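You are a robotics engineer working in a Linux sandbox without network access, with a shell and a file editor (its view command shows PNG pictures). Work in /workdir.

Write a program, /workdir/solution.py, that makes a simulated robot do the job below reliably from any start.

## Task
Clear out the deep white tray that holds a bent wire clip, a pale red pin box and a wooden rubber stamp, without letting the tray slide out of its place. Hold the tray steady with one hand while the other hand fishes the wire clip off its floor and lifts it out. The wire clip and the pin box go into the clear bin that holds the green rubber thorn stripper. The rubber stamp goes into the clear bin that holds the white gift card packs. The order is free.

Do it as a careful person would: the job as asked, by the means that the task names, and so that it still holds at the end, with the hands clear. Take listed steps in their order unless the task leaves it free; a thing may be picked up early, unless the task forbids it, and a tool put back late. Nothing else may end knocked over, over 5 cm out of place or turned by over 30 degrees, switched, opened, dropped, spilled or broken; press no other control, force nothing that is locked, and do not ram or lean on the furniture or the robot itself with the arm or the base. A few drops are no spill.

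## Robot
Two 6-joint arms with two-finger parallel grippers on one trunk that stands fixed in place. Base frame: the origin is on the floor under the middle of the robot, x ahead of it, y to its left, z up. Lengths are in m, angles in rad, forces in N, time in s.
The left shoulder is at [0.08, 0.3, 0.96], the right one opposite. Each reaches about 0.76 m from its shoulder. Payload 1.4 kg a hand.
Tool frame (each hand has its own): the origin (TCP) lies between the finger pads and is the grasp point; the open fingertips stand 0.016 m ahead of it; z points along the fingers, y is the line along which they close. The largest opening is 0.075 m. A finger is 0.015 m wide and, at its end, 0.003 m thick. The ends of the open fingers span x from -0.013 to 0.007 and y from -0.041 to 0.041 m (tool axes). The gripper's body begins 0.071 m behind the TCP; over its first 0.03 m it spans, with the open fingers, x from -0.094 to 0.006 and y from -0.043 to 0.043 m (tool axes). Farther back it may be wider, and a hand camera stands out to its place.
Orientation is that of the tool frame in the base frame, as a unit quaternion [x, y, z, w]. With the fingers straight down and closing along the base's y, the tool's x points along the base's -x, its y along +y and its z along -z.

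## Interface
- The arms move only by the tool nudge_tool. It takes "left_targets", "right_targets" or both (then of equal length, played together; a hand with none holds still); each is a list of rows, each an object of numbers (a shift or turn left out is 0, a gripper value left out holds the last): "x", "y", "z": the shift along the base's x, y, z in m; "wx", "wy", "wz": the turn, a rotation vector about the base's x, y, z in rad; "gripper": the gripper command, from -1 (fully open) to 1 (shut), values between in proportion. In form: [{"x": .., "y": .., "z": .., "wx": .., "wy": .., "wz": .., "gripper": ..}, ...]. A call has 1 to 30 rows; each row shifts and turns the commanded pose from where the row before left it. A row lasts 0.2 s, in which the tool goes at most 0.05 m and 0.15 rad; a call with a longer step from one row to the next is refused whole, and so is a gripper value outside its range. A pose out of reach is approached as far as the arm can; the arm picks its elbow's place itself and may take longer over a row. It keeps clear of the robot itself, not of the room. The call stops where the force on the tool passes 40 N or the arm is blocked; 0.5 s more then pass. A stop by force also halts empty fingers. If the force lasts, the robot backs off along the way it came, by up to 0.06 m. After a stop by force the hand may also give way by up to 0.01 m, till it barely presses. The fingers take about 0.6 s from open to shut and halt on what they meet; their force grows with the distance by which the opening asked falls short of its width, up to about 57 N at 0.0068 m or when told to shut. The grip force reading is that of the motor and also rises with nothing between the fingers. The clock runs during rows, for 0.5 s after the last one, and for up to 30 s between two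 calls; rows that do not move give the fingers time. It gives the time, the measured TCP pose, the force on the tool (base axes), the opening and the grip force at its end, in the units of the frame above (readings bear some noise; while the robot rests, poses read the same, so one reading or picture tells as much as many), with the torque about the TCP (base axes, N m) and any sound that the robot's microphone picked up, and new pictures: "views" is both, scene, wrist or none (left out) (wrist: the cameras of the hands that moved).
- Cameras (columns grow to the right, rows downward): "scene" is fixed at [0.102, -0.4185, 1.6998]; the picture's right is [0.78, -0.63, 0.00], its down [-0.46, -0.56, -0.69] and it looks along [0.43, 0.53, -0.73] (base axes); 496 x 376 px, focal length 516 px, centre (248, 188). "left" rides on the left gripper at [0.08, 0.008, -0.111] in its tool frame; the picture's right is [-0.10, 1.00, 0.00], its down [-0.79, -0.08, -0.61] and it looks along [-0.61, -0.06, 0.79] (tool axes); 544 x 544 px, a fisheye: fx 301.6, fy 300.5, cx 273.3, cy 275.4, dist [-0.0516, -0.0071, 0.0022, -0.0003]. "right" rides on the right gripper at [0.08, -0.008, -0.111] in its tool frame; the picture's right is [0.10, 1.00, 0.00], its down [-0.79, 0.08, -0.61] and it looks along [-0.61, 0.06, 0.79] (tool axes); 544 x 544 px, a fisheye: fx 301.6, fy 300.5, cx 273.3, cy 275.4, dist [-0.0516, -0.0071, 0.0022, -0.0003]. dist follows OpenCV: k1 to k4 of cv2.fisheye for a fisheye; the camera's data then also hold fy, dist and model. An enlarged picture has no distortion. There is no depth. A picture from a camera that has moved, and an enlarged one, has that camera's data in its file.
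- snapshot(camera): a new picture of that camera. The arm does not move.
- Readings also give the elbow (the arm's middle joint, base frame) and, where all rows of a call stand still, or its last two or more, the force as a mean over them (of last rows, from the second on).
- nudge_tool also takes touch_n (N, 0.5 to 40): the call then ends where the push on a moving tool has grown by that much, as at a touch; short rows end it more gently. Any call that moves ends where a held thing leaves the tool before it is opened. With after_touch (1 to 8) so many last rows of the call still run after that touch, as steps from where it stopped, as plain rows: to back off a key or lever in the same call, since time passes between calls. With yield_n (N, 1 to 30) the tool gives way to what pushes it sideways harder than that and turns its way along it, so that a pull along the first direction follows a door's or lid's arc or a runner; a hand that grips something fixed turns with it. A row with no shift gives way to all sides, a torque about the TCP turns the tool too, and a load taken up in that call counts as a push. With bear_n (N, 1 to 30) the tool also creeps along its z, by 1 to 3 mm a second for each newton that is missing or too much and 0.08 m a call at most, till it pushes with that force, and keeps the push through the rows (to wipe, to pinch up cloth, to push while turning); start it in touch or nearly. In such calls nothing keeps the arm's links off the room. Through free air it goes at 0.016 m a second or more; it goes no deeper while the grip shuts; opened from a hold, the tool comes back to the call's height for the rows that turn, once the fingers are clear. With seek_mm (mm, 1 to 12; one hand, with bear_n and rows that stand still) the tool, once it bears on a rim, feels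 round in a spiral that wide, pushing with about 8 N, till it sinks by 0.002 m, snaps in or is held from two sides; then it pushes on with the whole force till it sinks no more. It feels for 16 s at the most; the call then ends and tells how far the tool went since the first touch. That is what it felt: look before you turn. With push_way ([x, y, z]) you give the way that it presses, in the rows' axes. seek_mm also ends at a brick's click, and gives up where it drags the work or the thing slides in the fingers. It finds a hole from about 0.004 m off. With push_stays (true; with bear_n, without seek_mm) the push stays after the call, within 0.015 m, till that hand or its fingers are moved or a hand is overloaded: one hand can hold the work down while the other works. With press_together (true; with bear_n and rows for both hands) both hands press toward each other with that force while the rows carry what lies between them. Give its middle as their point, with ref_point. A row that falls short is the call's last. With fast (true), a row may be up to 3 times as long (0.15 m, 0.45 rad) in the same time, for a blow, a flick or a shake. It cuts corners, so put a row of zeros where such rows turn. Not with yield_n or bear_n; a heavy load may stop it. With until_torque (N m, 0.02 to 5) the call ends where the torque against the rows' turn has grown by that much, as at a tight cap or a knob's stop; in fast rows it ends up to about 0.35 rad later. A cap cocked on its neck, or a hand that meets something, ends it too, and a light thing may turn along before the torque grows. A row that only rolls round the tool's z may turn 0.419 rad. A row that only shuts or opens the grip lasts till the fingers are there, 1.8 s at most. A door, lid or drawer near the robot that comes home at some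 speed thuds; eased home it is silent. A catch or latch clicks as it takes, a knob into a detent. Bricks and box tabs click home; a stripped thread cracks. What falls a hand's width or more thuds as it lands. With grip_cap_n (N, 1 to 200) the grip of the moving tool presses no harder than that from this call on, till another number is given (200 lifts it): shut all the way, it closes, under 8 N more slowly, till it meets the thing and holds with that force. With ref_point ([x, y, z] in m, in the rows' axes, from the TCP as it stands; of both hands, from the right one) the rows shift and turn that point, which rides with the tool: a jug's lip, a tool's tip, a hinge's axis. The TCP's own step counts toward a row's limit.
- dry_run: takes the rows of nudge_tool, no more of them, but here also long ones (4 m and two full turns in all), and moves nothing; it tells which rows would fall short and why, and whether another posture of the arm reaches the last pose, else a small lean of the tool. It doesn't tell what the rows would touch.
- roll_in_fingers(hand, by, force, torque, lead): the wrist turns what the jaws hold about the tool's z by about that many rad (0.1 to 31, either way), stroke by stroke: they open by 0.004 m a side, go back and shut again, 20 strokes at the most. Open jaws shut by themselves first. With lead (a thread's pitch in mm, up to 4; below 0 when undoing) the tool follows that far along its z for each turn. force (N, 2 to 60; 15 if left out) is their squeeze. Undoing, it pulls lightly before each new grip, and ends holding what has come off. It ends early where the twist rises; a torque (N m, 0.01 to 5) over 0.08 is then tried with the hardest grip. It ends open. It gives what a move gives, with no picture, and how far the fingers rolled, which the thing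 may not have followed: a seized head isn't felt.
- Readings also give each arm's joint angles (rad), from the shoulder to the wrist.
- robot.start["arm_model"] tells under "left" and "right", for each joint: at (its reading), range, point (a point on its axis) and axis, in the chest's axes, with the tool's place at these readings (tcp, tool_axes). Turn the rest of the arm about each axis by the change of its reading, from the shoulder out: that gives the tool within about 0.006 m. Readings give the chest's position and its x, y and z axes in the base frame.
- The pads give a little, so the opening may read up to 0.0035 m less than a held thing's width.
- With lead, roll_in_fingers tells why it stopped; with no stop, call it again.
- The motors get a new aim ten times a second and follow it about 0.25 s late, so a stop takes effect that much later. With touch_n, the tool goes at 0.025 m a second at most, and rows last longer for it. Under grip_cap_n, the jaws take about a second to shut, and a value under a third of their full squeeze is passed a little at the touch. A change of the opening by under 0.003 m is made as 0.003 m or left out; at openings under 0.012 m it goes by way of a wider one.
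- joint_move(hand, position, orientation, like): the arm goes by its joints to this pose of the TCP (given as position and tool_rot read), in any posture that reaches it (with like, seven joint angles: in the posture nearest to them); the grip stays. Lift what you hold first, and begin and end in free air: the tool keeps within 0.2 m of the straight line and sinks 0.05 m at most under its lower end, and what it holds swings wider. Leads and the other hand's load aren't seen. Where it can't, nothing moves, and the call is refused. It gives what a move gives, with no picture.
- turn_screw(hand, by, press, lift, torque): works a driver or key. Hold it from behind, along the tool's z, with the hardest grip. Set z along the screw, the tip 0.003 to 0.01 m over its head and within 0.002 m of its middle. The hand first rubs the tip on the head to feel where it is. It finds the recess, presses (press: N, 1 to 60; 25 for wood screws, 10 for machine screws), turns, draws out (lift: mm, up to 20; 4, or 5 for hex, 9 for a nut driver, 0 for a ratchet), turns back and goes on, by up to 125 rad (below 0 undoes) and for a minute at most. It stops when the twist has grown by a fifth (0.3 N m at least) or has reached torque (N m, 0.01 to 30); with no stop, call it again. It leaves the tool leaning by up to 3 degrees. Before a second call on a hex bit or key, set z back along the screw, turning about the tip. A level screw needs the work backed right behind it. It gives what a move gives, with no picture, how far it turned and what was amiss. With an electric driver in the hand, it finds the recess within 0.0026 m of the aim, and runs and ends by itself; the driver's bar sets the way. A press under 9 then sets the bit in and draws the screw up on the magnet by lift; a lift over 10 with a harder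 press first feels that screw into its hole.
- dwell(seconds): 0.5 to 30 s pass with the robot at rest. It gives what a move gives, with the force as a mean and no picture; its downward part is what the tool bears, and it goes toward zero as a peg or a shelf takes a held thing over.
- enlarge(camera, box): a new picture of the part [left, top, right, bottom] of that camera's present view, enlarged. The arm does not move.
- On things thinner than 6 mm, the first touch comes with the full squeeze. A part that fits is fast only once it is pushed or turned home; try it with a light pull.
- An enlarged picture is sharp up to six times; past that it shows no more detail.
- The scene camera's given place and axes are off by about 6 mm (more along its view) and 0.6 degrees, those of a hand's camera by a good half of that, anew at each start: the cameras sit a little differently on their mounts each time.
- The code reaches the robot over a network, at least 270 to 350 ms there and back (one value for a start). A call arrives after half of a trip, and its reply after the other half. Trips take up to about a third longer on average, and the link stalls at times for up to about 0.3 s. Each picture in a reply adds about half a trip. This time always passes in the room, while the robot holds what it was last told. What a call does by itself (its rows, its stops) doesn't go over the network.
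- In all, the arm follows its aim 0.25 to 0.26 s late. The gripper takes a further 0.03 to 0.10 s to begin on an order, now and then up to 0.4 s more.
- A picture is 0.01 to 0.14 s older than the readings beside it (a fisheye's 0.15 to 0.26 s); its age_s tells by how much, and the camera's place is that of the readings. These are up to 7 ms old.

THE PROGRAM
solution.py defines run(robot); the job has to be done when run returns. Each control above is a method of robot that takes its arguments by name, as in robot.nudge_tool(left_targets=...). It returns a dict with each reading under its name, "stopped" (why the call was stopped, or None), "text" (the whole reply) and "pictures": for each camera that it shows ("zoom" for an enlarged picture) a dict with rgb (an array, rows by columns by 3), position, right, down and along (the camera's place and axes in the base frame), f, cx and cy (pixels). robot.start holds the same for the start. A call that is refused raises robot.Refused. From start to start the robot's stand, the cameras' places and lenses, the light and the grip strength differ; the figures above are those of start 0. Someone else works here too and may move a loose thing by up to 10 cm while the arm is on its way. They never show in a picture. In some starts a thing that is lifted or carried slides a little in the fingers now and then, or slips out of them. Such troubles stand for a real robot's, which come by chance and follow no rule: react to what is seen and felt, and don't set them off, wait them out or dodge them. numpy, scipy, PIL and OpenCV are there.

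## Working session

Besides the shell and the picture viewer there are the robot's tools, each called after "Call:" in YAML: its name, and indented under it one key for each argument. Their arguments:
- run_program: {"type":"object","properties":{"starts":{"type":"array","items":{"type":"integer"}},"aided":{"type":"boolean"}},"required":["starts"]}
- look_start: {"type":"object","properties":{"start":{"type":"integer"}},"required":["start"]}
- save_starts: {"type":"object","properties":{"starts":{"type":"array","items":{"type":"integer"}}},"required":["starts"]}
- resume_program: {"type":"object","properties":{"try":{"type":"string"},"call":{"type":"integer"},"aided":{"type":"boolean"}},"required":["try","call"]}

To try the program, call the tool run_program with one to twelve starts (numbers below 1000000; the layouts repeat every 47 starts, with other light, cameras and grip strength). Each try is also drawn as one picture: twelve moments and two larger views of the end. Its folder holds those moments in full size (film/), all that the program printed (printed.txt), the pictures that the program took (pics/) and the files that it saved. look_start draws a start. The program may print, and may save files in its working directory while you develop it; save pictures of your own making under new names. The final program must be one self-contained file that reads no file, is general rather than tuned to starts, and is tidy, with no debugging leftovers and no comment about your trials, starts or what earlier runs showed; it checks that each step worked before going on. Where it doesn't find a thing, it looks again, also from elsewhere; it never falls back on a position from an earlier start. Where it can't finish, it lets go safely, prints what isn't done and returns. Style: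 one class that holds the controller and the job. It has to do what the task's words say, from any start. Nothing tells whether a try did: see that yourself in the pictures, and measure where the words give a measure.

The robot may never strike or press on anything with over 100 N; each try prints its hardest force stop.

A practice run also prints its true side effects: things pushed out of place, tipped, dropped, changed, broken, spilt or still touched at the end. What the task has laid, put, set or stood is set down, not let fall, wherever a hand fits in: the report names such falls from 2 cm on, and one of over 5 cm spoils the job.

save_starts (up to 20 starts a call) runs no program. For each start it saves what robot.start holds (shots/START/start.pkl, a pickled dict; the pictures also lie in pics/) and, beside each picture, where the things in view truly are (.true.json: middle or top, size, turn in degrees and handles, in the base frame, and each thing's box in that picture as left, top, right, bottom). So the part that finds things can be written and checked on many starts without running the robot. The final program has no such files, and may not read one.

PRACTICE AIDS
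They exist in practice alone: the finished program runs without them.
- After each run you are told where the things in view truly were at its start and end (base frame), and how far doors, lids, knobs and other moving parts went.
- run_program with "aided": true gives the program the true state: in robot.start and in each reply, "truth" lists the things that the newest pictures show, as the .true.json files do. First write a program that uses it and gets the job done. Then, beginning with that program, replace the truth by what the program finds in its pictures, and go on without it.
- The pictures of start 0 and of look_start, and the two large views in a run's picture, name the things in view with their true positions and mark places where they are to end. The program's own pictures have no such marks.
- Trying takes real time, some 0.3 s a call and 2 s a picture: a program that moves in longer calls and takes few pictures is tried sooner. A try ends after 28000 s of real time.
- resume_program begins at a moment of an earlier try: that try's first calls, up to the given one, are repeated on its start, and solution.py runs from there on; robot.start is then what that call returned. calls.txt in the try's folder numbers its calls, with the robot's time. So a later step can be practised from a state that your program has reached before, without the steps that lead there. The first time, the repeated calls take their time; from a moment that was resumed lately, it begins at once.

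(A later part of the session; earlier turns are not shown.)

```bash
cd /workdir; cat src/a_geo.py src/b_things.py src/c_pic.py
```

```text
"""Clears a tray into two bins with a two-armed robot.

The scene camera finds the tray, the bins and the things.  The tray's rim, seen by a hand's
camera, tells where that hand truly is.  Grips and places are chosen against a model of the
hand and of all that stands near.  Lengths are in m; headings and tilts are in degrees.
"""
from contextlib import suppress
from types import SimpleNamespace

import cv2
import numpy as np
from scipy import ndimage
from scipy.spatial import ConvexHull, cKDTree
from scipy.spatial.transform import Rotation

inv = np.linalg.inv
norm = np.linalg.norm
UP = np.array([0.0, 0.0, 1.0])

TABLE = 0.900
FLOOR = TABLE + 0.004
SAFE_HEIGHT = TABLE + 0.115
WORK_MIDDLE, WORK_REACH = np.array([0.6, 0.0]), np.array([0.13, 0.38])
# Containers: half the size of the rim, its height, the slope of the walls, and the colours of what they hold.
TRAY = dict(name="tray", half=np.array([0.0742, 0.1217]), rim=TABLE + 0.070, lean=0.15, marks=("red", "wood"))
TOOL_BIN = dict(name="bin with the thorn stripper", half=np.array([0.0988, 0.0718]), rim=TABLE + 0.067, lean=0.05,
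                marks=("green",))
CARD_BIN = dict(name="bin with the gift cards", half=np.array([0.0938, 0.0663]), rim=TABLE + 0.067, lean=0.05,
                marks=("cream",))
CORNER = 0.017
BEAD = 0.0022

FULL_OPENING = 0.075
EMPTY = 0.0006  # shut fingers that read less than this hold nothing
HOME = np.array([0, 0.8, 1.2, 0.5, 1.57, 0])  # joint angles in the middle of the work
STRETCH = np.array([0, 0, 0.42, 0, 0, 0])  # the elbow stays this far from straight
SPARE = 0.12  # and every joint, if it can, this far from its end
# A finger from its tip back: tool z, tool x of its sloping edge, thickness.  Its other edge is straight.
FINGER = np.array([[0.016, -0.0080, 0.0025], [0.0087, -0.0105, 0.0026], [0.0027, -0.0161, 0.0037],
                   [-0.0033, -0.0204, 0.0047], [-0.0113, -0.0256, 0.0062], [-0.0193, -0.0310, 0.0090],
                   [-0.0273, -0.0362, 0.0124], [-0.0353, -0.0419, 0.0157], [-0.0433, -0.0475, 0.0191],
                   [-0.0513, -0.0562, 0.0223], [-0.0600, -0.0700, 0.0250], [-0.0710, -0.0800, 0.0250]])
FINGER_EDGE, FINGER_TIP = 0.0064, 0.016


# ---------------------------------------------------------------- poses (4 x 4, or stacks of them)

def turn(vector):
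    vector = np.asarray(vector, float)
    matrices = Rotation.from_rotvec(vector.reshape(-1, 3)).as_matrix()
    return matrices.reshape(vector.shape[:-1] + (3, 3))


def pose(position, rotation=np.eye(3)):
    position = np.asarray(position, float)
    result = np.zeros(np.broadcast_shapes(position.shape[:-1], rotation.shape[:-2]) + (4, 4))
    result[..., :3, :3], result[..., :3, 3], result[..., 3, 3] = rotation, position, 1
    return result


def about_z(degrees):
    return turn(np.radians(degrees)[..., None] * UP)


def tool_axes(heading, tilt, roll=0.0):
    """Fingers leaning forward from straight down by tilt, toward heading."""
    lean = turn(np.radians(tilt)[..., None] * np.array([0, -1, 0]))
    return about_z(heading) @ lean @ np.diag([-1.0, 1.0, -1.0]) @ about_z(roll)


def carry(frame, points):
    return points @ np.swapaxes(frame[..., :3, :3], -1, -2) + frame[..., None, :3, 3]


def nudged(frame, step):
    """The frame shifted by step[:3] and turned about its own origin by step[3:]."""
    return pose(frame[..., :3, 3] + step[..., :3], turn(step[..., 3:]) @ frame[..., :3, :3])


def raised(frame, height):
    return pose(frame[..., :3, 3] + np.asarray(height)[..., None] * UP, frame[..., :3, :3])


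def step_between(start, end):
    rotation = end[..., :3, :3] @ np.swapaxes(start[..., :3, :3], -1, -2)
    vector = Rotation.from_matrix(rotation.reshape(-1, 3, 3)).as_rotvec()
    shift = end[..., :3, 3] - start[..., :3, 3]
    return np.concatenate([shift, vector.reshape(shift.shape)], -1)


def yaw_of(frame):
    return np.degrees(np.arctan2(frame[..., 1, 0], frame[..., 0, 0]))


def grid(*axes):
    return np.stack(np.meshgrid(*axes, indexing="ij"), -1).reshape(-1, len(axes))


def resample(line, spacing):
    lengths = np.r_[0, np.cumsum(norm(np.diff(line, axis=0), axis=1))]
    stops = np.linspace(0, lengths[-1], int(lengths[-1] / spacing) + 2)
    return np.column_stack([np.interp(stops, lengths, column) for column in line.T])


# ---------------------------------------------------------------- shapes, as points on them

def scatter(count):
    """Points in the unit cube, any leading run of which is spread evenly."""
    return np.arange(count)[:, None] * 1.2207440846 ** -np.arange(1.0, 4.0) % 1


def block(half, centre=(0, 0, 0), count=6000):
    """Rows of a surface point and its normal times the area that it stands for."""
    normals = np.vstack([np.eye(3), -np.eye(3)])[np.arange(count) % 6]
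    points = np.where(normals, normals, 2 * scatter(count)[np.arange(count) // 6] - 1) * half
    return np.hstack([points + centre, normals * 24 * np.prod(half) / half / count])


def lathe(profile, count):
    """As block, for a round thing about the z axis with this (radius, height) profile."""
    line = resample(np.insert(np.array(profile, float), 1, 0, 1), 0.0005)
    normals = np.cross([0, 1, 0], np.gradient(line, axis=0)) * line[:, :1] * 2 * np.pi * len(line) / count
    along, around, _ = scatter(count).T
    rows = np.stack([line, normals], 1)[(along * len(line)).astype(int)]
    return carry(pose(np.zeros(3), about_z(360 * around)), rows).reshape(-1, 6)


def resting_poses(points):
    """The poses in which a thing with its weight at the origin lies on the plane z = 0."""
    planes = ConvexHull(points).equations
    poses = []
    for *normal, offset in planes:
        normal = np.array(normal)
        stable = (planes[:, :3] @ (-offset * normal) + planes[:, 3]).max() < 2e-4
        if stable and all(other[2, :3] @ normal > -0.97 for other in poses):
            poses.append(pose(-offset * UP, Rotation.align_vectors([-UP], [normal])[0].as_matrix()))
    return np.array(poses)


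def make_thing(name, colour, skin, holds, middle, squeeze, radius=0.0):
    """Holds are the places to grip; middle is the centre of weight, which becomes the origin."""
    points = skin[:, :3] - middle
    directions = grid(*[np.arange(-3, 4)] * 3)
    corners = points[np.unique((directions @ points.T).argmax(1))]
    return SimpleNamespace(
        name=name, colour=colour, points=points, facets=skin[:, 3:], corners=corners,
        holds=np.array(holds) - middle, rests=raised(resting_poses(corners), radius),
        squeeze=squeeze, radius=radius, frame=None, former=[], doubted=np.zeros(3), tries=0, done=False)


def pin_box():
    holds = np.vstack([np.zeros((1, 3)), 0.007 * np.eye(3), -0.007 * np.eye(3)])
    return make_thing("pin box", "red", block([0.05, 0.02, 0.02]), holds, np.zeros(3), 15)


def rubber_stamp():
    handle = lathe([(0.0105, 0.020), (0.007, 0.028), (0.007, 0.044), (0.0135, 0.052), (0.0135, 0.070),
                    (0.008, 0.0775), (0.0, 0.078)], 3000)
    skin = np.hstack([block([0.031, 0.015, 0.0095], [0, 0, 0.0095], 3000), handle]).reshape(-1, 6)
    holds = [[0, 0, height] for height in (0.010, 0.034, 0.058, 0.063)]
    return make_thing("rubber stamp", "wood", skin, holds, np.array([0, 0, 0.026]), 30)


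def wire_clip():
    line = 0.001 * np.array([
        [33, 91, 5], [28, 86, 8], [22, 82, 12], [15, 78, 16.5], [9, 74.5, 21], [1.5, 74, 24], [-6.5, 76.5, 24],
        [-13, 79.5, 20], [-18.5, 83, 14.5], [-18.5, 81, 8], [-13, 75, 6], [-7.5, 68.5, 6.5], [-2.5, 62, 8],
        [1.5, 54.5, 7.5], [4.5, 46.5, 6], [6, 38.5, 5.7], [5.5, 30, 5.7], [1.5, 23, 6.2], [-6, 24, 6.7],
        [-10, 31.5, 7], [-10.5, 39.5, 8], [-8, 47, 10], [-3.5, 54, 12.5], [1, 61, 14], [3.5, 69, 13.5],
        [3, 77, 11.5], [0, 84, 8]])
    points = resample(line, 0.001)
    points = points[np.argsort(np.arange(len(points)) * 0.618034 % 1)]
    return make_thing("wire clip", "wire", points, points[:55], points.mean(0), 25, radius=0.0016)


def finger_points(openings):
    finger = []
    for z, sloping, thickness in resample(FINGER, 0.006):
        across = np.linspace(sloping, FINGER_EDGE, int((FINGER_EDGE - sloping) / 0.014) + 2)
        finger += [[x, thickness, z] for x in across] + [[FINGER_EDGE, 0, z]]
    finger = np.array(finger) + np.asarray(openings)[..., None, None] * [0, 0.5, 0]
    finger[..., 2] = np.minimum(finger[..., 2], FINGER_TIP - 0.23 * (finger[..., 0] - FINGER[0, 1]))
    return np.concatenate([finger, finger * [1, -1, 1]], -2)


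def hand_points(openings):
    """For each opening: points on the fingers, the gripper's body and the camera with its boom."""
    fingers = finger_points(openings)
    body = np.vstack([grid(np.linspace(-0.094, 0.006, 7), np.linspace(-0.047, 0.047, 7), [-0.072]),
                      grid([-0.075, -0.012], [-0.03, 0, 0.03], np.linspace(-0.16, -0.09, 5)),
                      grid(np.linspace(-0.01, 0.07, 10), [-0.012, 0.012], [-0.116]),
                      grid(np.linspace(0.072, 0.106, 4), np.linspace(-0.024, 0.024, 5), [-0.108, -0.124, -0.14])])
    return np.concatenate([fingers, np.broadcast_to(body, fingers.shape[:-2] + body.shape)], -2)


# ---------------------------------------------------------------- pictures

TABLE_SPOTS = grid(np.arange(0.48, 0.85, 0.004), np.arange(-0.45, 0.45, 0.004), [TABLE])


def view_of(picture, frame=None):
    """A picture with its camera; frame, where given, replaces the camera's reported place."""
    if frame is None:
        axes = np.column_stack([picture[key] for key in ("right", "down", "along")])
        frame = pose(picture["position"], Rotation.from_matrix(axes).as_matrix())
    view = SimpleNamespace(
        frame=frame, rgb=picture["rgb"].astype(np.float32),
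        focal=np.array([picture["f"], picture.get("fy", picture["f"])]),
        centre=np.array([picture["cx"], picture["cy"]]),
        fisheye=picture["dist"] if picture.get("model") == "fisheye" else None)
    if view.fisheye is not None:
        rows, columns = np.indices(view.rgb.shape[:2])
        radius = np.hypot(columns - view.centre[0], rows - view.centre[1])
        view.rgb[radius > 0.985 * view.focal[0]] = np.nan
    return view


def project(view, points):
    local = (points - view.frame[:3, 3]) @ view.frame[:3, :3]
    if view.fisheye is None:
        return local[..., :2] / np.maximum(local[..., 2:], 1e-3) * view.focal + view.centre
    radius = np.hypot(local[..., 0], local[..., 1]) + 1e-12
    angle = np.arctan2(radius, local[..., 2])
    bent = angle * np.polyval([*view.fisheye[::-1], 1.0], angle ** 2)
    return local[..., :2] * (bent / radius)[..., None] * view.focal + view.centre


def sample(image, pixels, outside=np.nan):
    flat = (pixels.reshape(-1, pixels.shape[-2], 2) - 0.5).astype(np.float32)
    values = cv2.remap(image, flat, None, cv2.INTER_LINEAR, borderValue=(outside,) * 3)
    return values.reshape(pixels.shape[:-1] + image.shape[2:])


def log_gray(rgb):
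    return np.log(rgb.mean(-1) + 12)


def chroma(rgb):
    """The log ratios red : green and green : blue."""
    logs = np.log(cv2.GaussianBlur(rgb, (0, 0), 0.8) + 8)
    return logs[..., :2] - logs[..., 1:]


def colour_cast(view, spots):
    """The commonest chroma at these spots of the table, whose top is neutral."""
    pixels = project(view, spots)
    light = sample(view.rgb.max(-1), pixels)
    usable = (light > 70) & (light < 245)
    counts, *edges = np.histogram2d(*sample(chroma(view.rgb), pixels)[usable].T, 121, [[-0.3025, 0.3025]] * 2)
    peak = np.unravel_index(ndimage.gaussian_filter(counts, 2).argmax(), counts.shape)
    return edges[0][list(peak)] + 0.0025


def level_plane(frame, half, cell):
    """A raster of points in the frame's x-y plane."""
    xs, ys = (np.arange(-round(h / cell), round(h / cell) + 1) * cell for h in half)
    return carry(frame, grid(xs, ys, [0.0])).reshape(len(xs), len(ys), 3)


def straight_edges(flat, axis, cell, length):
    """How much of this length (in cells) shows a line that runs across the axis."""
    ridge = ndimage.gaussian_filter1d(flat, max(0.0012 / cell, 0.8), axis, order=2)
    ridge = np.nan_to_num(ridge / (np.abs(ridge) + 0.015))
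    ridge = np.abs(ndimage.uniform_filter1d(ridge, round(0.03 / cell), 1 - axis))
    ridge = ndimage.uniform_filter1d(ridge, round(length), 1 - axis)
    return ndimage.gaussian_filter1d(ridge, 0.0015 / cell, axis) + 0.001


def find_outline(views, shape, centre, reach, yaws, cell, marks=(), others=()):
    """The level rectangle of straight edges that best matches a container's rim.

    It has to hold some of each of the marks (colours) and to keep clear of the others.
    """
    grays = [log_gray(view.rgb) for view in views]
    maps = [colours(view) for view in views] if marks else []
    spans = np.round(shape.half / cell).astype(int)
    inner = np.s_[spans[0]:-spans[0], spans[1]:-spans[1]]

    def covered(values):
        return ndimage.uniform_filter(values, 2 * spans)[inner] * 4 * shape.half.prod()

    best = SimpleNamespace(score=-np.inf)
    for yaw in yaws:
        axes = about_z(yaw)
        plane = level_plane(pose([*centre, shape.rim], axes), shape.half + np.abs(axes[:2, :2]) @ reach, cell)
        flats = [sample(gray, project(view, plane)) for view, gray in zip(views, grays)]
        centres = plane[inner]
        scores = 1.0 * (np.abs(centres[..., :2] - centre) <= reach).all(-1)
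        for axis in (0, 1):
            edges = np.mean([straight_edges(flat, axis, cell, 1.6 * spans[1 - axis]) for flat in flats], 0)
            scores *= (np.roll(edges, spans[axis], axis) * np.roll(edges, -spans[axis], axis))[inner] ** 0.25
        for mark in marks:
            shown = [sample(colour[mark], project(view, plane - 0.025 * UP), 0) for view, colour in zip(views, maps)]
            scores *= ramp(covered(np.mean(shown, 0)), 0, 0.0005)
        for other in others:
            scores *= covered(1.0 * inside(other, plane)) < 0.0004
        peak = np.unravel_index(scores.argmax(), scores.shape)
        if scores[peak] > best.score:
            best = SimpleNamespace(score=scores[peak], frame=pose(centres[peak], axes))
    return best


def rim_points():
    """Points along the middle of the tray's rolled rim, in the tray's frame."""
    angles = np.radians(grid([0, 90, 180, 270], np.linspace(1, 89, 10)).sum(1))
    outward = np.column_stack([np.cos(angles), np.sin(angles)])
    corners = np.sign(outward) * (TRAY["half"] - CORNER) + CORNER * outward
    return resample(np.pad(np.vstack([corners, corners[:1]]), [(0, 0), (0, 1)]), 0.005)[:-1]


def rim_evidence(view, gray, tray, span):
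    """How much each rim point's surroundings look like a bright bead, by sideways offset (px)."""
    points = carry(tray, rim_points())
    tangents = np.roll(points, -1, 0) - np.roll(points, 1, 0)
    tangents /= norm(tangents, axis=1, keepdims=True)
    pixels = project(view, points)
    along = project(view, points + 0.001 * tangents) - pixels
    scale = norm(along, axis=1, keepdims=True)
    along /= scale
    side = np.cross(tangents, points - view.frame[:3, 3])
    side *= BEAD * np.sign((side * np.cross(tangents, UP)).sum(1, keepdims=True)) / norm(side, axis=1, keepdims=True)
    across = along[:, ::-1] * [-1, 1]
    radius = ((project(view, points + side) - pixels) * across).sum(1, keepdims=True)
    across, radius = across * np.sign(radius), np.abs(radius)
    offsets = np.arange(-span, span + 0.01, 0.5)
    probe = (np.clip(0.35 * radius, 1.0, 2.5) * across)[:, None]
    table = 0
    for sign, weight in ((-1, 1.0), (1, 0.6)):
        edge = pixels[:, None] + across[:, None] * (offsets + sign * radius)[..., None]
        spots = [edge + (shift * np.clip(scale, 1, 3) * along)[:, None] for shift in (-1.2, 0, 1.2)]
        rise = sign * np.nan_to_num(np.mean([sample(gray, s - probe) - sample(gray, s + probe) for s in spots], 0))
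        table = table + weight * np.where(rise > 0, 1, 0.5) * rise / (np.abs(rise) + 0.1)
    moved = project(view, carry(nudged(tray, 1e-4 * np.eye(6)), rim_points()))
    return table, ((moved - pixels) * across).sum(-1).T / 1e-4


def fit_rim(view, tray, covariance, rng):
    """The step from the tray's expected pose to the one that the picture shows."""
    gray, precision = log_gray(view.rgb), inv(covariance)

    def evidence(table, offsets):
        columns = np.clip(2 * offsets + table.shape[1] // 2, 0, table.shape[1] - 1.001)
        whole, rows = columns.astype(int), np.arange(len(table))
        return table[rows, whole] + (table[rows, whole + 1] - table[rows, whole]) * (columns - whole)

    def climb(origin, steps, span, blurs):
        table, jacobian = rim_evidence(view, gray, nudged(tray, origin), span)
        for blur in blurs:
            soft = ndimage.gaussian_filter1d(ndimage.maximum_filter1d(table, int(2 * blur) | 1, 1), blur, 1)
            spread = np.linalg.cholesky(inv(jacobian.T @ jacobian / len(table) / (0.45 * blur) ** 2 + 4 * precision))
            for shrink in (1.0, 0.7, 0.5):
                trials = steps[:, None] + shrink * rng.normal(size=(len(steps), 30 if len(steps) < 99 else 1, 6)) @ spread.T
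                trials[:, 0] = steps
                scores = 100 * evidence(soft, (trials - origin) @ jacobian.T).mean(-1)
                scores -= 0.5 * (trials @ precision * trials).sum(-1)
                order = np.argsort(-scores.max(1))[:40]
                steps, scores = trials[order, scores.argmax(1)[order]], scores.max(1)[order]
        seen = evidence(table, (steps[0] - origin) @ jacobian.T) > 0.6
        return SimpleNamespace(steps=steps, step=steps[0], score=scores[0], jacobian=jacobian, seen=seen)

    guesses = 0.9 * rng.multivariate_normal(np.zeros(6), covariance, 8000)
    rough = climb(np.zeros(6), guesses, 80, (6, 5, 3, 2))
    starts = [np.zeros(6)]
    for step in rough.steps:
        if all(np.sqrt(np.mean((rough.jacobian @ (step - other)) ** 2)) > 3 for other in starts):
            starts.append(step)
    fits = []
    for step in starts[:5]:
        step = climb(step, np.tile(step, (4, 1)), 16, (5, 3, 2)).step
        fits.append(climb(step, np.tile(step, (4, 1)), 8, (2, 1, 0.5, 0.25)))
    return max(fits, key=lambda fit: fit.score)


def fit_fingers(views):
    """The shift of the open fingers from where these views, given in the tool's frame, expect them."""
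    z, sloping, thickness = FINGER[1:10].T
    points, outward = [], []
    for sign in (-1, 1):
        inner = np.full_like(z, sign * FULL_OPENING / 2)
        points += [np.column_stack([np.full_like(z, FINGER_EDGE), inner + sign * thickness, z]),
                   np.column_stack([sloping, inner, z]), [[FINGER_EDGE, sign * 0.039, 0.0127]] * 2]
        outward += [[[0, sign, 0]] * len(z), [[0, -sign, 0]] * len(z), [UP] * 2]
    points, outward = np.vstack(points), np.vstack(outward)
    shift = np.zeros(3)
    for cell, probe in ((0.0015, 0.0012), (0.0003, 0.0005)):
        shifts = shift + grid(*[np.arange(-8, 9) * cell] * 3)
        scores = -0.5 * (shifts ** 2).sum(1) / 0.01 ** 2
        for view in views:
            gray = cv2.GaussianBlur(log_gray(view.rgb), (0, 0), 0.7)
            outside, inside = (sample(gray, project(view, points + shifts[:, None] + sign * probe * outward))
                               for sign in (1, -1))
            scores += np.tanh(1.2 * np.nan_to_num(outside - inside)).sum(1)
        shift = shifts[scores.argmax()]
    return shift
```

```bash
cd /workdir; cat src/c_things.py src/d_arm.py src/e_plan.py
```

```text
# ---------------------------------------------------------------- finding things in pictures

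def ramp(values, low, high):
    return np.clip((values - low) / (high - low), 0, 1)


def colours(view):
    """For each pixel, from 0 to 1: how red, wooden, green, cream, tinted at all, and light it is."""
    rg, gb = np.moveaxis(chroma(view.rgb) - view.cast, -1, 0)
    gray = view.rgb.mean(-1)
    redness, brownness = rg - 1.5 * np.maximum(gb, 0), np.minimum(1.25 * rg, gb)
    red, light = ramp(redness, 0.1, 0.3), ramp(gray / np.nanpercentile(gray, 85), 0.35, 0.5)
    maps = dict(red=red, wood=ramp(brownness, 0.1, 0.2) * ramp(gb - 2.5 * rg, 0.1, 0) * (1 - red),
                green=ramp(-rg, 0.15, 0.3), tinted=ramp(np.abs(rg), 0.06, 0.14), light=light,
                cream=light * ramp(np.abs(gb - 0.05), 0.04, 0.02) * ramp(np.abs(rg - 0.02), 0.06, 0.04))
    return {name: np.nan_to_num(values).astype(np.float32) for name, values in maps.items()}


def evidence_of(thing, view, scale):
    """Above 0 where the picture looks like the thing, below 0 where it shows bare ground (scale: px per m)."""
    maps = colours(view)
    bare = maps["light"] * (1 - maps["tinted"])
    if thing.colour != "wire":
        return maps[thing.colour] - 0.8 * bare
    gray = np.nan_to_num(cv2.GaussianBlur(log_gray(view.rgb), (0, 0), 0.3 * thing.radius * scale))
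    size = int(5 * thing.radius * scale + 2) | 1
    disc = cv2.getStructuringElement(cv2.MORPH_ELLIPSE, (size, size))
    dark, on_green = (cv2.morphologyEx(image, cv2.MORPH_BLACKHAT, disc) for image in (gray, maps["green"]))
    line = np.maximum(np.tanh(dark / 0.3) * (1 - maps["green"]), on_green)
    line *= (gray > 0) * (1 - maps["red"]) * (1 - maps["wood"])
    return line - 0.3 * bare * (1 - line)


def inside(container, points, margin=0.0):
    local = (points - container.frame[:3, 3]) @ container.frame[:3, :2]
    return (np.abs(local) < container.half - margin).all(-1)


def behind_wall(tray, eye, points, margin=BEAD):
    depth = tray.rim - points[..., 2:]
    crossing = points + (eye - points) * depth / np.maximum(eye[2] - points[..., 2:], 1e-3)
    return (depth[..., 0] > 0) & (inside(tray, points) != inside(tray, crossing, margin))


def fit_thing(thing, views, seeds, penalty, tray, rng, former=()):
    """The pose near one of the seeds in which the thing's outline best matches the views.

    A view that shows all of the thing there gives a match of about 1.  What the former
    views show there, which were taken while the thing was elsewhere, does not count.
    """
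    present, views = len(views), [*views, *former]

    def match(frames, images, count):
        points, matches = carry(frames, thing.points[:count]), []
        for view, image, distance in zip(views, images, distances):
            eye = view.frame[:3, 3]
            values = sample(image, project(view, points), 0) * ~behind_wall(tray, eye, points)
            if thing.facets.size:
                rays, facets = (points - eye) @ frames[:, :3, :3], thing.facets[:count]
                values = values * np.abs((rays * facets).sum(-1)) * (rays ** 2).sum(-1) ** -1.5
                values *= 2 * distance ** 2 / norm(facets, axis=1).mean()
            matches.append(values.mean(-1))
        return np.array(matches[:present]) - np.maximum(matches[present:] or 0, 0)

    def rate(frames, images, count):
        parts = np.array_split(frames, len(frames) // 2000 + 1)
        return np.concatenate([match(part, images, count).mean(0) - penalty(part) for part in parts])

    frames = seeds
    for blur, count, keep in ((0.005, 40, 150), (0.003, 80, 30), (0.0015, 300, 6), (0.0007, 800, 1)):
        distances = [norm(view.frame[:3, 3] - np.median(frames[:, :3, 3], 0)) for view in views]
        images = []
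        for view, distance in zip(views, distances):
            scale = view.focal[0] / distance
            image = evidence_of(thing, view, scale)
            if thing.colour == "wire":
                image = ndimage.maximum_filter(image, int(blur * scale) | 1)
            images.append(cv2.GaussianBlur(image, (0, 0), 0.7 * blur * scale))
        scores = rate(frames, images, count)
        order = np.argsort(-scores)[:keep]
        frames, scores = frames[order], scores[order]
        for shrink in np.geomspace(1.2, 0.3, 8 if keep > 1 else 16):
            steps = rng.normal(size=(len(frames), max(12, 60 // keep), 6)) * shrink * blur * np.repeat([1, 25], 3)
            steps[:, ::2, 2:5] = 0
            steps[:, 0] = 0
            trials = nudged(frames[:, None], steps)
            scores = rate(trials.reshape(-1, 4, 4), images, count).reshape(len(frames), -1)
            frames = trials[np.arange(len(frames)), scores.argmax(1)]
    return SimpleNamespace(frame=frames[0], matches=match(frames, images, count)[:, 0])


def lying_poses(thing, places, yaws):
    turned = pose(np.zeros(3), about_z(yaws))[:, None] @ thing.rests
    return (pose(places)[:, None] @ turned.reshape(-1, 4, 4)).reshape(-1, 4, 4)


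def underside(thing, frames):
    return carry(frames, thing.corners)[..., 2].min(-1) - thing.radius


def lean_of(thing, frames):
    """The angle (rad) from the nearest of the thing's resting poses."""
    return np.arccos(np.minimum((frames[..., 2, :3] @ thing.rests[:, 2, :3].T).max(-1), 1))


def unrest(thing, frames):
    """A penalty for poses in which the thing does not simply lie on a floor."""
    gaps = underside(thing, frames) - FLOOR
    aloft = np.tanh(lean_of(thing, frames) / 0.12) + np.tanh(np.abs(gaps) / 0.005)
    return 0.08 * aloft + 20 * np.maximum(-gaps - 0.002, 0)


def contents_of(container, views, tray):
    """Points of whatever stands in a clear bin: the room that no view sees through to bare or green ground."""
    heights = np.arange(FLOOR + 0.003, container.rim + 0.028, 0.003)
    floor = level_plane(pose([*container.frame[:2, 3], 0], container.frame[:3, :3]), container.half - 0.004, 0.0015)
    room = floor + heights[:, None, None, None] * UP
    free = np.zeros(room.shape[:-1])
    for view in views:
        hidden = behind_wall(tray, view.frame[:3, 3], room, -BEAD)
        gray = view.rgb.mean(-1)
        levels = sample(gray, project(view, room[0]))
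        shown = ~hidden[0] & np.isfinite(levels)
        if shown.mean() < 0.1:
            continue
        cast, level = colour_cast(view, room[0][shown]), np.percentile(levels[shown], 60)
        rg, gb = np.moveaxis(cv2.GaussianBlur(chroma(view.rgb) - cast, (0, 0), 1.5), -1, 0)
        bare = ramp(gb, 0.022, 0.008) * ramp(np.maximum(-gb, np.abs(rg)), 0.05, 0.03) * ramp(gray / level, 0.5, 0.65)
        bare *= cv2.dilate(view.rgb.max(-1), np.ones((3, 3))) < 240
        bare = np.nan_to_num(np.maximum(bare, ramp(-rg, 0.4, 0.6))).astype(np.float32)
        free += sample(cv2.GaussianBlur(bare, (0, 0), 1.5), project(view, room), 0) * ~hidden
    solid = ndimage.binary_opening(np.pad(free < 0.7, 1, "edge"), np.ones((2, 3, 3)))[1:-1, 1:-1, 1:-1]
    parts = ndimage.label(solid)[0]
    return room[solid & (np.isin(parts, parts[:3]) | (np.bincount(parts.ravel())[parts] > 700))]


# ---------------------------------------------------------------- arm kinematics

def arm_chain(model, chest):
    moving = norm(model["axis"], axis=1) > 0.5
    axes = np.array(model["axis"])[moving] @ chest[:3, :3].T
    tool = Rotation.from_matrix(np.transpose(model["tool_axes"])).as_matrix()
    return SimpleNamespace(
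        moving=moving, zero=np.array(model["at"])[moving], limits=np.array(model["range"])[moving],
        axes=axes / norm(axes, axis=1, keepdims=True), tool=chest @ pose(model["tcp"], tool),
        points=carry(chest, np.array(model["point"])[moving]))


def corrected(chain, errors):
    """The chain with offsets of its six joints, of its stand and of its tool."""
    pivot = pose([*WORK_MIDDLE, TABLE])
    stand = nudged(pivot, errors[6:12]) @ inv(pivot)
    return SimpleNamespace(
        zero=chain.zero - errors[:6], limits=chain.limits, axes=chain.axes @ stand[:3, :3].T,
        points=carry(stand, chain.points), tool=stand @ chain.tool @ nudged(np.eye(4), errors[12:]))


def forward(chain, joints):
    """The tool's pose and its Jacobian."""
    frame, points, axes = np.eye(4), [], []
    for k, (point, axis) in enumerate(zip(chain.points, chain.axes)):
        rotation = turn((joints[..., k, None] - chain.zero[k]) * axis)
        frame = frame @ pose(point - rotation @ point, rotation)
        points.append(frame[..., :3, :3] @ point + frame[..., :3, 3])
        axes.append(frame[..., :3, :3] @ axis)
    frame = frame @ chain.tool
    points, axes = np.stack(points, -1), np.stack(axes, -1)
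    levers = np.cross(axes, frame[..., :3, 3:] - points, axis=-2)
    return frame, np.concatenate([levers, axes], -2)


def inverse(chain, frames):
    """Joint angles for the tool poses, and by how much (rad) the tool then misses them.

    Near the ends of the joints the tool keeps its place and gives way by turning, most of all by leaning.
    """
    low, high = chain.limits[:, 0] + STRETCH, chain.limits[:, 1]
    joints = np.broadcast_to(HOME, frames.shape[:-2] + (6,))
    weights = np.zeros(frames.shape[:-2] + (6, 6))
    weights[..., :3, :3] = np.eye(3)
    for stiffness in np.geomspace(1, 0.1, 14):
        weights[..., 3:, 3:] = np.swapaxes(frames[..., :3, :3] * [0.3, 0.3 * stiffness ** 0.5, 0.3], -1, -2) * stiffness
        reached, jacobian = forward(chain, joints)
        error, jacobian = weights @ step_between(reached, frames)[..., None], weights @ jacobian
        beyond = np.clip(joints, low + SPARE, high - SPARE) - joints
        springs = (0.5 * stiffness) ** 2 * (beyond != 0)
        damping = (springs + 1e-6 + 0.3 * (error[..., :3, :] ** 2).sum(-2))[..., None] * np.eye(6)
        transposed = np.swapaxes(jacobian, -1, -2)
        step = np.linalg.solve(transposed @ jacobian + damping, transposed @ error + (springs * beyond)[..., None])
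        joints = np.clip(joints + np.clip(step[..., 0], -0.7, 0.7), low, high)
    return joints, norm(step_between(forward(chain, joints)[0], frames) * np.repeat([20, 1], 3), axis=-1)


def reachable(chain, frames):
    return forward(chain, inverse(chain, frames)[0])[0]


def facing(chain, frame):
    """The heading from the shoulder to the frame."""
    x, y, _ = frame[:3, 3] - chain.points[0]
    return np.degrees(np.arctan2(y, x))


# ---------------------------------------------------------------- choosing grips and places

CELL = 0.0015
MARGINS = CELL * np.array([0, 1, 2, 3, 4, 6, 8, 11])
GROUND = level_plane(pose([0.55, 0, 0]), (0.3, 0.6), CELL)


def cells_of(points):
    cells = np.clip(np.round((points[..., :2] - GROUND[0, 0, :2]) / CELL), 0, np.array(GROUND.shape[:2]) - 1)
    return tuple(np.moveaxis(cells.astype(int), -1, 0))


def cloud_of(thing):
    points = carry(thing.frame, thing.points)
    return (points[:, None] + np.unique(thing.radius * grid([-1, 0, 1], [-1, 0, 1], [1]), axis=0)).reshape(-1, 3)


def ground_of(containers, clouds):
    """For each cell and margin: the top of the walls and clouds within that margin.  Floors are left out."""
    heights = np.zeros(GROUND.shape[:2], np.float32)
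    for container in containers:
        local = np.abs((GROUND - container.frame[:3, 3]) @ container.frame[:3, :2]) - container.half + CORNER
        outward = norm(np.maximum(local, 0), axis=-1) + np.minimum(local.max(-1), 0) - CORNER
        wall = container.rim + BEAD + np.minimum(outward + BEAD, 0) / container.lean
        np.maximum(heights, wall, out=heights, where=(outward < BEAD) & (wall > FLOOR), casting="unsafe")
    for cloud in clouds:
        np.maximum.at(heights, cells_of(cloud), cloud[:, 2])
    discs = (cv2.getStructuringElement(cv2.MORPH_ELLIPSE, (2 * round(margin / CELL) + 1,) * 2) for margin in MARGINS)
    return np.dstack([cv2.dilate(heights, disc) for disc in discs])


def clearance(ground, points):
    """The least distance of each set of points from the ground; below 0 where they are in it."""
    gaps = points[..., 2:].astype(np.float32) - ground[cells_of(points)]
    margins = MARGINS.astype(np.float32)
    return np.where(gaps > 0, np.hypot(gaps, margins), margins + 0.1 * gaps).min((-1, -2))


def side_room(ground, points):
    """How far each set of points is, sideways, from ground that rises well above them."""
    higher = ground[cells_of(points)] > points[..., 2:] + 0.012
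    return np.where(higher.any(-2), MARGINS, 0.02).min(-1)


def room_score(gaps, enough):
    return np.minimum(gaps, enough) + 2 * np.minimum(gaps - 0.004, 0)


def reach_score(hand, tools):
    return -np.array([0.3, 0.05]) @ inverse(hand.model, raised(tools, np.array([[0], [0.045]])))[1]


def improve(rate, samples, scores, spread, groups, rng):
    """The best sample of each group, bettered by random steps, and its score."""
    leaders = [np.flatnonzero(groups == group) for group in np.unique(groups)]
    samples = np.array([samples[members[np.argsort(-scores[members])[np.arange(3) % len(members)]]]
                        for members in leaders])
    for shrink in np.geomspace(1, 0.25, 6):
        steps = rng.normal(size=(len(samples), 48, len(spread))) * spread * shrink
        steps[:, :3] = 0
        trials = np.tile(samples, (1, 16, 1)) + steps
        scores = rate(trials.reshape(-1, len(spread))).reshape(len(samples), -1)
        samples = np.take_along_axis(trials, np.argsort(-scores)[:, :3, None], 1)
    return samples[:, 0], scores.max(1)


def pinch(thing, tools, openings):
    """The tool poses centred on what lies between the fingers, its width, and how sure a hold it gives."""
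    local = carry(inv(tools) @ thing.frame, thing.points[:700])
    x, y, z = np.moveaxis(local, -1, 0)
    sloping = np.interp(-z, -FINGER[:, 0], FINGER[:, 1])
    depth = np.minimum(np.minimum(FINGER_EDGE - x, 0.8 * (x - sloping)), FINGER_TIP - 0.002 - z)
    between = (depth > -0.004) & (np.abs(y) < openings[:, None] / 2)
    reaches, worths, contacts = [], [], []
    for sign in (-1, 1):
        reach = np.where(between, sign * y, -0.01).max(-1, keepdims=True)
        worth = np.where(between, np.minimum(depth, 0.008) - 1.2 * (reach - sign * y), -0.03)
        weights = np.exp(worth / 0.0015)
        reaches.append(reach[:, 0])
        worths.append(0.0015 * np.log(weights.sum(-1)))
        contacts.append((weights[..., None] * local).sum(1) / weights.sum(1, keepdims=True))
    askew = norm((contacts[0] - contacts[1])[:, ::2], axis=1)
    contact = carry(tools, np.mean(contacts, 0)[:, None])[:, 0]
    lever, sunk = norm(contact[:, :2] - thing.frame[:2, 3], axis=1), np.minimum(contact[:, 2] - tools[:, 2, 3], 0.008)
    centred = tools @ pose(np.outer(reaches[1] - reaches[0], [0, 0.5, 0]))
    return centred, sum(reaches) + 2 * thing.radius, np.minimum(*worths) - 0.3 * askew - 0.07 * lever + 0.12 * sunk


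def plan_grips(hand, thing, sector, ground, ground_without, rng):
    """A good grip from each part of the sector of headings, the best first."""
    def grips(samples):
        openings = np.clip(samples[:, 5], 0.016, FULL_OPENING)
        tools, widths, hold = pinch(thing, pose(samples[:, :3], tool_axes(samples[:, 3], samples[:, 4])), openings)
        return tools, openings, widths, hold

    def rate(samples):
        tools, openings, widths, hold = grips(samples)
        scores = hold + room_score((openings - widths) / 2, 0.012) * 0.3 - 0.02 * openings - 1
        fair = np.argsort(-scores)[:700]
        tools, openings, widths = tools[fair], openings[fair], widths[fair]
        points = carry(tools, hand_points(openings))
        closing = clearance(ground_without, carry(tools, finger_points((openings + widths) / 2)))
        scores[fair] += 1 + room_score(np.minimum(clearance(ground, points), closing), 0.011)
        height = points[..., 2].min(-1) - FLOOR
        scores[fair] += 2 * np.minimum(height - 0.004, 0) + 0.2 * np.minimum(height, 0.014) + reach_score(hand, tools)
        return scores - 5e-5 * np.abs(samples[:, 4] - 35)

    count = 4000
    holds = carry(thing.frame, rng.choice(thing.holds, count)) + rng.normal(0, 0.003, (count, 3))
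    holds[:, 2] = np.maximum(holds[:, 2], FLOOR + 0.018)
    headings = rng.uniform(*sector, count)
    samples = np.column_stack([holds, headings, rng.uniform(18, 48, count), rng.uniform(0.02, FULL_OPENING, count)])
    spread = [0.003, 0.003, 0.003, 5, 3, 0.005]
    samples, scores = improve(rate, samples, rate(samples), spread, (headings - headings.min()) // 24, rng)
    tools, openings, widths, _ = grips(samples)
    return [SimpleNamespace(tool=tools[k], heading=samples[k, 3], opening=openings[k], width=widths[k], score=scores[k])
            for k in np.argsort(-scores)]


def lowest_points(thing, axes):
    """The thing's points, 4 mm apart, that are lowest when it is turned so."""
    points = thing.points[np.argsort(thing.points @ axes[2])]
    firsts = np.unique(np.round(points @ axes[:2].T / 0.004), axis=0, return_index=True)[1]
    return np.vstack([thing.corners, points[firsts]])


def floor_spots(container, spacing):
    return level_plane(container.frame, container.half - 0.025, spacing).reshape(-1, 3) * [1, 1, 0] + FLOOR * UP


def plan_place(hand, thing, held, opening, container, ground, later, rng):
    """The pose of the tool that sets the thing, held so, low and level in the container.

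    Later, if given, is such a plan for the next thing: one of its good places is to stay free.
    """
    def axes(heading, tilt, bank):
        return about_z(heading) @ turn(np.radians(bank)[..., None] * [1, 0, 0]) @ tool_axes(0.0, tilt) @ held[:3, :3]

    attitudes = grid(np.arange(15.0, 56), np.arange(-14.0, 15, 2))
    level, bank = attitudes[lean_of(thing, axes(0.0, *attitudes.T)).argmin()]
    bottom = lowest_points(thing, axes(0.0, level, bank))

    def places(samples):
        frames = pose(np.pad(samples[:, :2], [(0, 0), (0, 1)]), axes(samples[:, 2], samples[:, 3], bank))
        frames = raised(frames, FLOOR - underside(thing, frames))
        points = carry(frames, bottom)
        perch = np.maximum((ground[..., 0][cells_of(points)] - points[..., 2]).max(-1), 0)
        return raised(frames, perch), points + perch[:, None, None] * UP, perch

    def rate(samples):
        frames, points, perch = places(samples)
        scores = 0.02 * np.tanh(side_room(ground, points) / 0.012) - 0.8 * perch - 1
        scores += 0.004 * np.tanh(clearance(ground, points) / 0.006)
        scores -= 0.1 * np.maximum(lean_of(thing, frames) - 0.03, 0) + ~inside(container, frames[:, :3, 3])
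        fair = np.argsort(-scores)[:max(600, len(scores) // 4)]
        tools = frames[fair] @ inv(held)
        if later:
            local = carry(inv(later.frames), carry(frames[fair], thing.points[:30])[:, None])
            apart = (np.abs(local) - later.half).max(-1).min(-1)
            scores[fair] += (later.scores + np.minimum(apart - 0.014, 0)).max(-1)
        points = carry(tools, hand_points(opening))
        scores[fair] += 1 + room_score(clearance(ground, points), 0.009) + reach_score(hand, tools)
        scores[fair] += 2 * np.minimum(points[..., 2].min(-1) - FLOOR - 0.002, 0)
        return scores

    count = 8000
    spots = rng.choice(floor_spots(container, 0.002), count)[:, :2]
    headings = facing(hand.model, container.frame) + rng.uniform(-95, 95, count)
    samples = np.column_stack([spots, headings, np.clip(level + rng.normal(0, 3, count), 15, 60)])
    scores = rate(samples)
    good = np.argsort(-scores)[:100]
    leaders, ranks = improve(rate, samples, scores, [0.005, 0.005, 6, 2], (headings - headings.min()) // 32, rng)
    samples, scores = np.vstack([leaders, samples[good]]), np.r_[ranks, scores[good]]
    frames, _, perch = places(samples)
    best = scores.argmax()
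    tool = frames[best] @ inv(held)
    sinks = np.linspace(0, perch[best], 12)
    gaps = clearance(ground, carry(raised(tool, -sinks), hand_points(opening)))
    return SimpleNamespace(tool=tool, sink=sinks[gaps >= min(gaps[0], 0.003)].max(), score=scores[best],
                           frames=frames, scores=scores, half=np.abs(thing.corners).max(0))


def plan_wall_grip(hand, tray, opening, ground, avoid):
    """The pose of the tool that takes the tray's wall between the fingers, far from the points to avoid."""
    points = rim_points()
    straight = (np.abs(points[:, :2]) < tray.half - 0.03).any(1)
    along = (np.roll(points, -1, 0) - points)[straight][::2] @ tray.frame[:3, :3].T
    along /= norm(along, axis=1, keepdims=True)
    points = carry(tray.frame, points[straight][::2]) - 0.006 * UP
    headings = np.degrees(np.arctan2(along[:, 1], along[:, 0]))[:, None, None] + np.array([[0], [180]])
    axes = turn(tray.lean * along)[:, None, None] @ tool_axes(headings, np.arange(20.0, 50, 3))
    tools = pose(points[:, None, None], axes).reshape(-1, 4, 4)
    points = carry(tools, hand_points(opening))
    apart = cKDTree(avoid).query(points[:, ::3])[0].min(1)
    scores = room_score(clearance(ground, points), 0.008) + reach_score(hand, tools)
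    scores += 0.02 * apart + np.minimum(apart - 0.04, 0)
    return SimpleNamespace(tool=tools[scores.argmax()], score=scores.max())
```

```bash
cd /workdir; cat dev/dbg.py dev/ed.py dev/w1.py dev/lib.py dev/build.sh; ls runs | tail -20
```

```text
import pickle,time,traceback
np.set_printoptions(linewidth=200,suppress=True,precision=1)
LOG=open('log.txt','w'); FITS=[]; JOB=None
def P(*a,**k): print(*a,**k,file=LOG); LOG.flush()
def ht(T):
    z=T[:3,2]; return 'h%.0f t%.0f'%(np.degrees(np.arctan2(z[1],z[0])),np.degrees(np.arccos(-z[2])))
def rel(T,c=None): return ((T[:3,3]-(c or JOB.tray).frame[:3,3]*[1,1,0])*1e3).round().astype(int)
def vid(v): return getattr(v,'id',-1)
_ft,_fo,_fr,_pg,_pp,_pw=fit_thing,find_outline,fit_rim,plan_grips,plan_place,plan_wall_grip
def fit_thing(thing,views,seeds,penalty,tray,rng,former=()):
    t=time.process_time();f=_ft(thing,views,seeds,penalty,tray,rng,former)
    tr=JOB.truth.get(thing.name.split()[-1]);e=''
    if tr and 'tray' in JOB.truth:
        p=carry(f.frame,thing.points);mid=(p.min(0)+p.max(0))/2
        e=' err %s y%.0f t%.0f'%(((mid-tray.frame[:3,3]*[1,1,0]-(np.array(tr['centre'])-np.array(JOB.truth['tray']['centre'])*[1,1,0]))*1e3).round(),tr['yaw'],tr['tilt'])
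    P('   fit',thing.name,[vid(v) for v in views],'n',len(seeds),rel(f.frame),'yaw %.0f lean %.0f gap %.0f'%(yaw_of(f.frame),np.degrees(lean_of(thing,f.frame)),1e3*(underside(thing,f.frame)-FLOOR)),'m',(f.matches*100).round().astype(int),'%.1fs'%(time.process_time()-t)+e)
    FITS.append((thing.name,[vid(v) for v in views],f.frame,f.matches,tray.frame));return f
def find_outline(views,shape,*a):
    f=_fo(views,shape,*a);P('   outline',shape.name[-12:],[vid(v) for v in views],'%.2f'%f.score,f.frame[:2,3]*1e3,'%.1f'%yaw_of(f.frame));return f
def fit_rim(*a):
    f=_fr(*a);JOB.lastfit=f;return f
def plan_grips(hand,thing,sector,g,g0,rng):
    G=_pg(hand,thing,sector,g,g0,rng)
    P('   grips',*['%.0f %s %s o%.0f w%.0f c%.0f |'%(p.score*1e3,rel(p.tool),ht(p.tool),p.opening*1e3,p.width*1e3,1e3*clearance(g,carry(p.tool,hand_points(p.opening)))) for p in G[:3]]);return G
def plan_place(hand,thing,held,op,c,g,spare,rng):
    q=_pp(hand,thing,held,op,c,g,spare,rng);F=q.tool@held
    P('   place %.0f'%(q.score*1e3),rel(F,c),ht(q.tool),'perch %.0f sink %.0f lean %.0f cl %.0f %.0f'%((underside(thing,F)-FLOOR)*1e3,q.sink*1e3,np.degrees(lean_of(thing,F)),1e3*clearance(g,carry(F,thing.points)),1e3*clearance(g,carry(q.tool,hand_points(op)))))
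    JOB.plans.append((thing.name,F,q.tool,op,c.frame,(g[...,0]*1e4).astype(np.uint16)));return q
def plan_wall_grip(*a):
    w=_pw(*a);P('   wall %.0f'%(w.score*1e3),rel(w.tool),ht(w.tool));return w
class Spy:
    def __init__(s,robot): s.r=robot;s.start=robot.start;s.Refused=robot.Refused;s.n=0
    def __getattr__(s,k):
        def call(**a):
            s.n+=1;r=getattr(s.r,k)(**a);JOB.see(r);return r
        return call
class Dbg(TrayJob):
    def __init__(s,robot):
        global JOB
        JOB=s;s.log=[];s.views=[];s.truth={};s.plans=[];s.see(robot.start);super().__init__(Spy(robot))
    def see(s,r):
        t=r.get('truth') or []
        if isinstance(t,dict): t=t.get('things',[])
        for x in t:
            k={'ribbon tray':'tray'}.get(x['name'],x['name'].split()[-1] if x['name'] in('rubber stamp','bent wire clip','pin box') else x['name'])
            old=s.truth.get(k);s.truth[k]=x
            if old and k in('tray','tool bin','card bin','stamp','clip','box','lace roll') and (norm(np.subtract(old['centre'],x['centre']))>.0025): P('   TRUTH',k,np.multiply(old['centre'],1e3),'->',np.multiply(x['centre'],1e3),x['yaw'],x['tilt'])
        if 'text' in r and 'time_s' in r:
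            L=[l for l in r['text'].split('\n') if l and not l.startswith(('left_','right_','chest','time_s','truth')) and 'allow a turn' not in l and 'picture' not in l]
            if L: P('   TEXT',str(L)[:300])
    def send(s,hand,aims,opening=None,**o):
        a0=hand.aim;q0=s.joints(hand)
        try: super().send(hand,aims,opening,**o)
        finally: s.log.append(dict(h=hand.side,a0=a0,q0=q0,aims=aims,q=s.joints(hand),T=s.where(hand),A=s.aimed(hand),r={k:v for k,v in s.state.items() if k!='pictures'},o=o,op=opening,n=s.robot.n))
    def keep(s,kind,v,T):
        v.id=len(s.views);s.views.append((kind,s.robot.n,{**vars(v),'rgb':np.nan_to_num(v.rgb).astype(np.uint8)},T));return v
    def look(s,hand):
        p=s.where(hand);v=super().look(hand);d=step_between(p,s.where(hand));s.keep(hand.side,v,s.where(hand))
        P('  look',v.id,hand.side,'call',s.robot.n,'sc %.0f'%s.lastfit.score,d[:3]*1e3,np.degrees(d[3:]));return v
    def zoom(s,p,r): return s.keep('scene',super().zoom(p,r),None)
    def settle(s,hand,goal,*a,**k):
        n=s.robot.n;e=super().settle(hand,goal,*a,**k)
        P('  settle',rel(goal),'calls',s.robot.n-n,e,'lack',step_between(s.where(hand),goal)[:3]*1e3,'lead',step_between(s.where(hand),s.aimed(hand))[:3]*1e3,s.state[hand.side+'_ft_force']);return e
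    def grip(s,hand,o,f=None):
        p=s.where(hand);w=super().grip(hand,o,f);P('  grip %.0f -> %.1f'%(o*1e3,w*1e3),s.state[hand.side+'_grasp_force'],'moved',step_between(p,s.where(hand))[:3]*1e3);return w
    def check_load(s,hand):
        h=hand.held;v=super().check_load(hand);d=step_between(np.eye(4),hand.held@inv(h));P('  slid',d[:3]*1e3,np.degrees(d[3:]),'w',s.width(hand));return v
    def fit_tray(s,v,g):
        super().fit_tray(v,g);P('  tray sc %.0f'%s.lastfit.score,s.tray.frame[:2,3]*1e3,'%.1f'%yaw_of(s.tray.frame))
    def save(s): pickle.dump(dict(log=s.log,views=s.views,fits=FITS,plans=s.plans,tray=s.tray.frame,tool=s.containers[1].frame,card=s.containers[2].frame,scene=s.scene.frame,err={h.side:h.errors for h in s.hands}),open('log.pkl','wb'))
def wrap(name):
    def f(s,*a,**k):
        P(name,*[getattr(x[0] if isinstance(x,list) else x,'name',getattr(x,'side','')) for x in a],'t%.0f'%s.state['time_s'],'call',s.robot.n)
        try: return getattr(TrayJob,name)(s,*a,**k)
        except Setback as e: P('SETBACK in',name,e);raise
    setattr(Dbg,name,f)
for n in 'fill transfer survey inspect find hold_tray approach pick set_down'.split():
    if hasattr(TrayJob,n): wrap(n)
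def run(robot):
    j=Dbg(robot)
    try: j.run()
    finally: j.save();P('END t%.0f'%j.state['time_s'],[t.done for t in j.things])
def sub(f,a,b,cnt=1):
    s=open(f).read(); assert s.count(a)>=1,(f,a); open(f,'w').write(s.replace(a,b) if cnt==0 else s.replace(a,b,cnt))
def cut(f,a,b,new):
    s=open(f).read(); i=s.index(a); j=s.index(b,i) if b else len(s); open(f,'w').write(s[:i]+new+s[j:])
A,B,CP,CT,D,E,F,DBG=['src/'+n+'.py' for n in 'a_geo b_things c_pic c_things d_arm e_plan f_job'.split()]+['dev/dbg.py']
exec(open('/workdir/dev/lib.py').read())
L=pickle.load(open('runs/%s/log.pkl'%sys.argv[1],'rb'))
ims=[]
for k in map(int,sys.argv[2:]):
    v=thaw(L['views'][k][2]); im=np.nan_to_num(v.rgb).astype(np.uint8).copy()
    for name,ids,F,m,tray in L['fits']:
        if k in ids and m[ids.index(k)]>.15:
            t={'pin box':pin_box,'rubber stamp':rubber_stamp,'wire clip':wire_clip}[name]()
            for p in project(v,carry(F,t.points[:60] if t.radius else t.corners)): cv2.circle(im,tuple(np.round(p-.5).astype(int).tolist()),1,(0,255,255),-1)
    cv2.putText(im,str(k),(5,25),0,.8,(255,255,0),2); ims.append(im)
show(ims,min(4,len(ims)),400)
import pickle,json,time,glob,sys,os
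exec(''.join(open(f).read() for f in sorted(glob.glob('/workdir/src/[a-y]_*.py'))))
sys.path.insert(0,'/workdir/dev')
from cam import dots
np.set_printoptions(linewidth=200,suppress=True,precision=1)
def pic(f):
    p=json.load(open(f[:-4]+'.json')); p['rgb']=cv2.imread(f)[...,::-1].copy(); return p
def thaw(v):
    v=SimpleNamespace(**v); v.rgb=v.rgb.astype(np.float32)
    if v.fisheye is not None:
        r,c=np.indices(v.rgb.shape[:2]); v.rgb[np.hypot(c-v.centre[0],r-v.centre[1])>0.985*v.focal[0]]=np.nan
    return v
def freeze(v): return {**vars(v),'rgb':np.nan_to_num(v.rgb).astype(np.uint8)}
def show(ims,cols,h=300,name='m'):
    ims=[cv2.resize(np.nan_to_num(i).clip(0,255).astype(np.uint8) if i.ndim==3 else np.dstack([np.nan_to_num(i).clip(0,255).astype(np.uint8)]*3),(int(h*i.shape[1]/i.shape[0]),h),interpolation=cv2.INTER_AREA) for i in ims]
    w=max(i.shape[1] for i in ims); ims=[np.pad(i,((0,0),(0,w-i.shape[1]),(0,0))) for i in ims]
    while len(ims)%cols: ims.append(ims[0]*0)
    cv2.imwrite('/workdir/view/%s.png'%name,np.vstack([np.hstack(ims[k:k+cols]) for k in range(0,len(ims),cols)])[...,::-1])

def load(run):
    L=pickle.load(open('/workdir/runs/%s/log.pkl'%run,'rb'))
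    d=SimpleNamespace(**L)
    for k in('whole','scene','left','right'): setattr(d,k+'s',[thaw(v[2]) for v in L['views'] if v[0]==k])
    d.tray=SimpleNamespace(**TRAY,frame=L['tray']); d.tool=SimpleNamespace(**TOOL_BIN,frame=L['tool']); d.card=SimpleNamespace(**CARD_BIN,frame=L['card'])
    return d
RUNS=['009_start3']+['010_start%d'%k for k in (7,8,10,12,14,19,20,22,24)]
#!/bin/bash
cd /workdir; cat src/[a-y]_*.py > main.py
if [ -n "$1" ]; then cat main.py dev/$1 > solution.py; else cat src/z_*.py >> main.py; cp main.py solution.py; fi
python3 -m pyflakes solution.py 2>/dev/null | head; python3 -c "import ast;ast.parse(open('solution.py').read())"; wc -l solution.py
010_start24
010_start7
010_start8
011_start0
012_start0
012_start1
012_start2
012_start3
013_start0
013_start1
013_start2
013_start3
014_start0
014_start1
015_start0
015_start2
015_start3
015_start4
015_start5
015_start6
```

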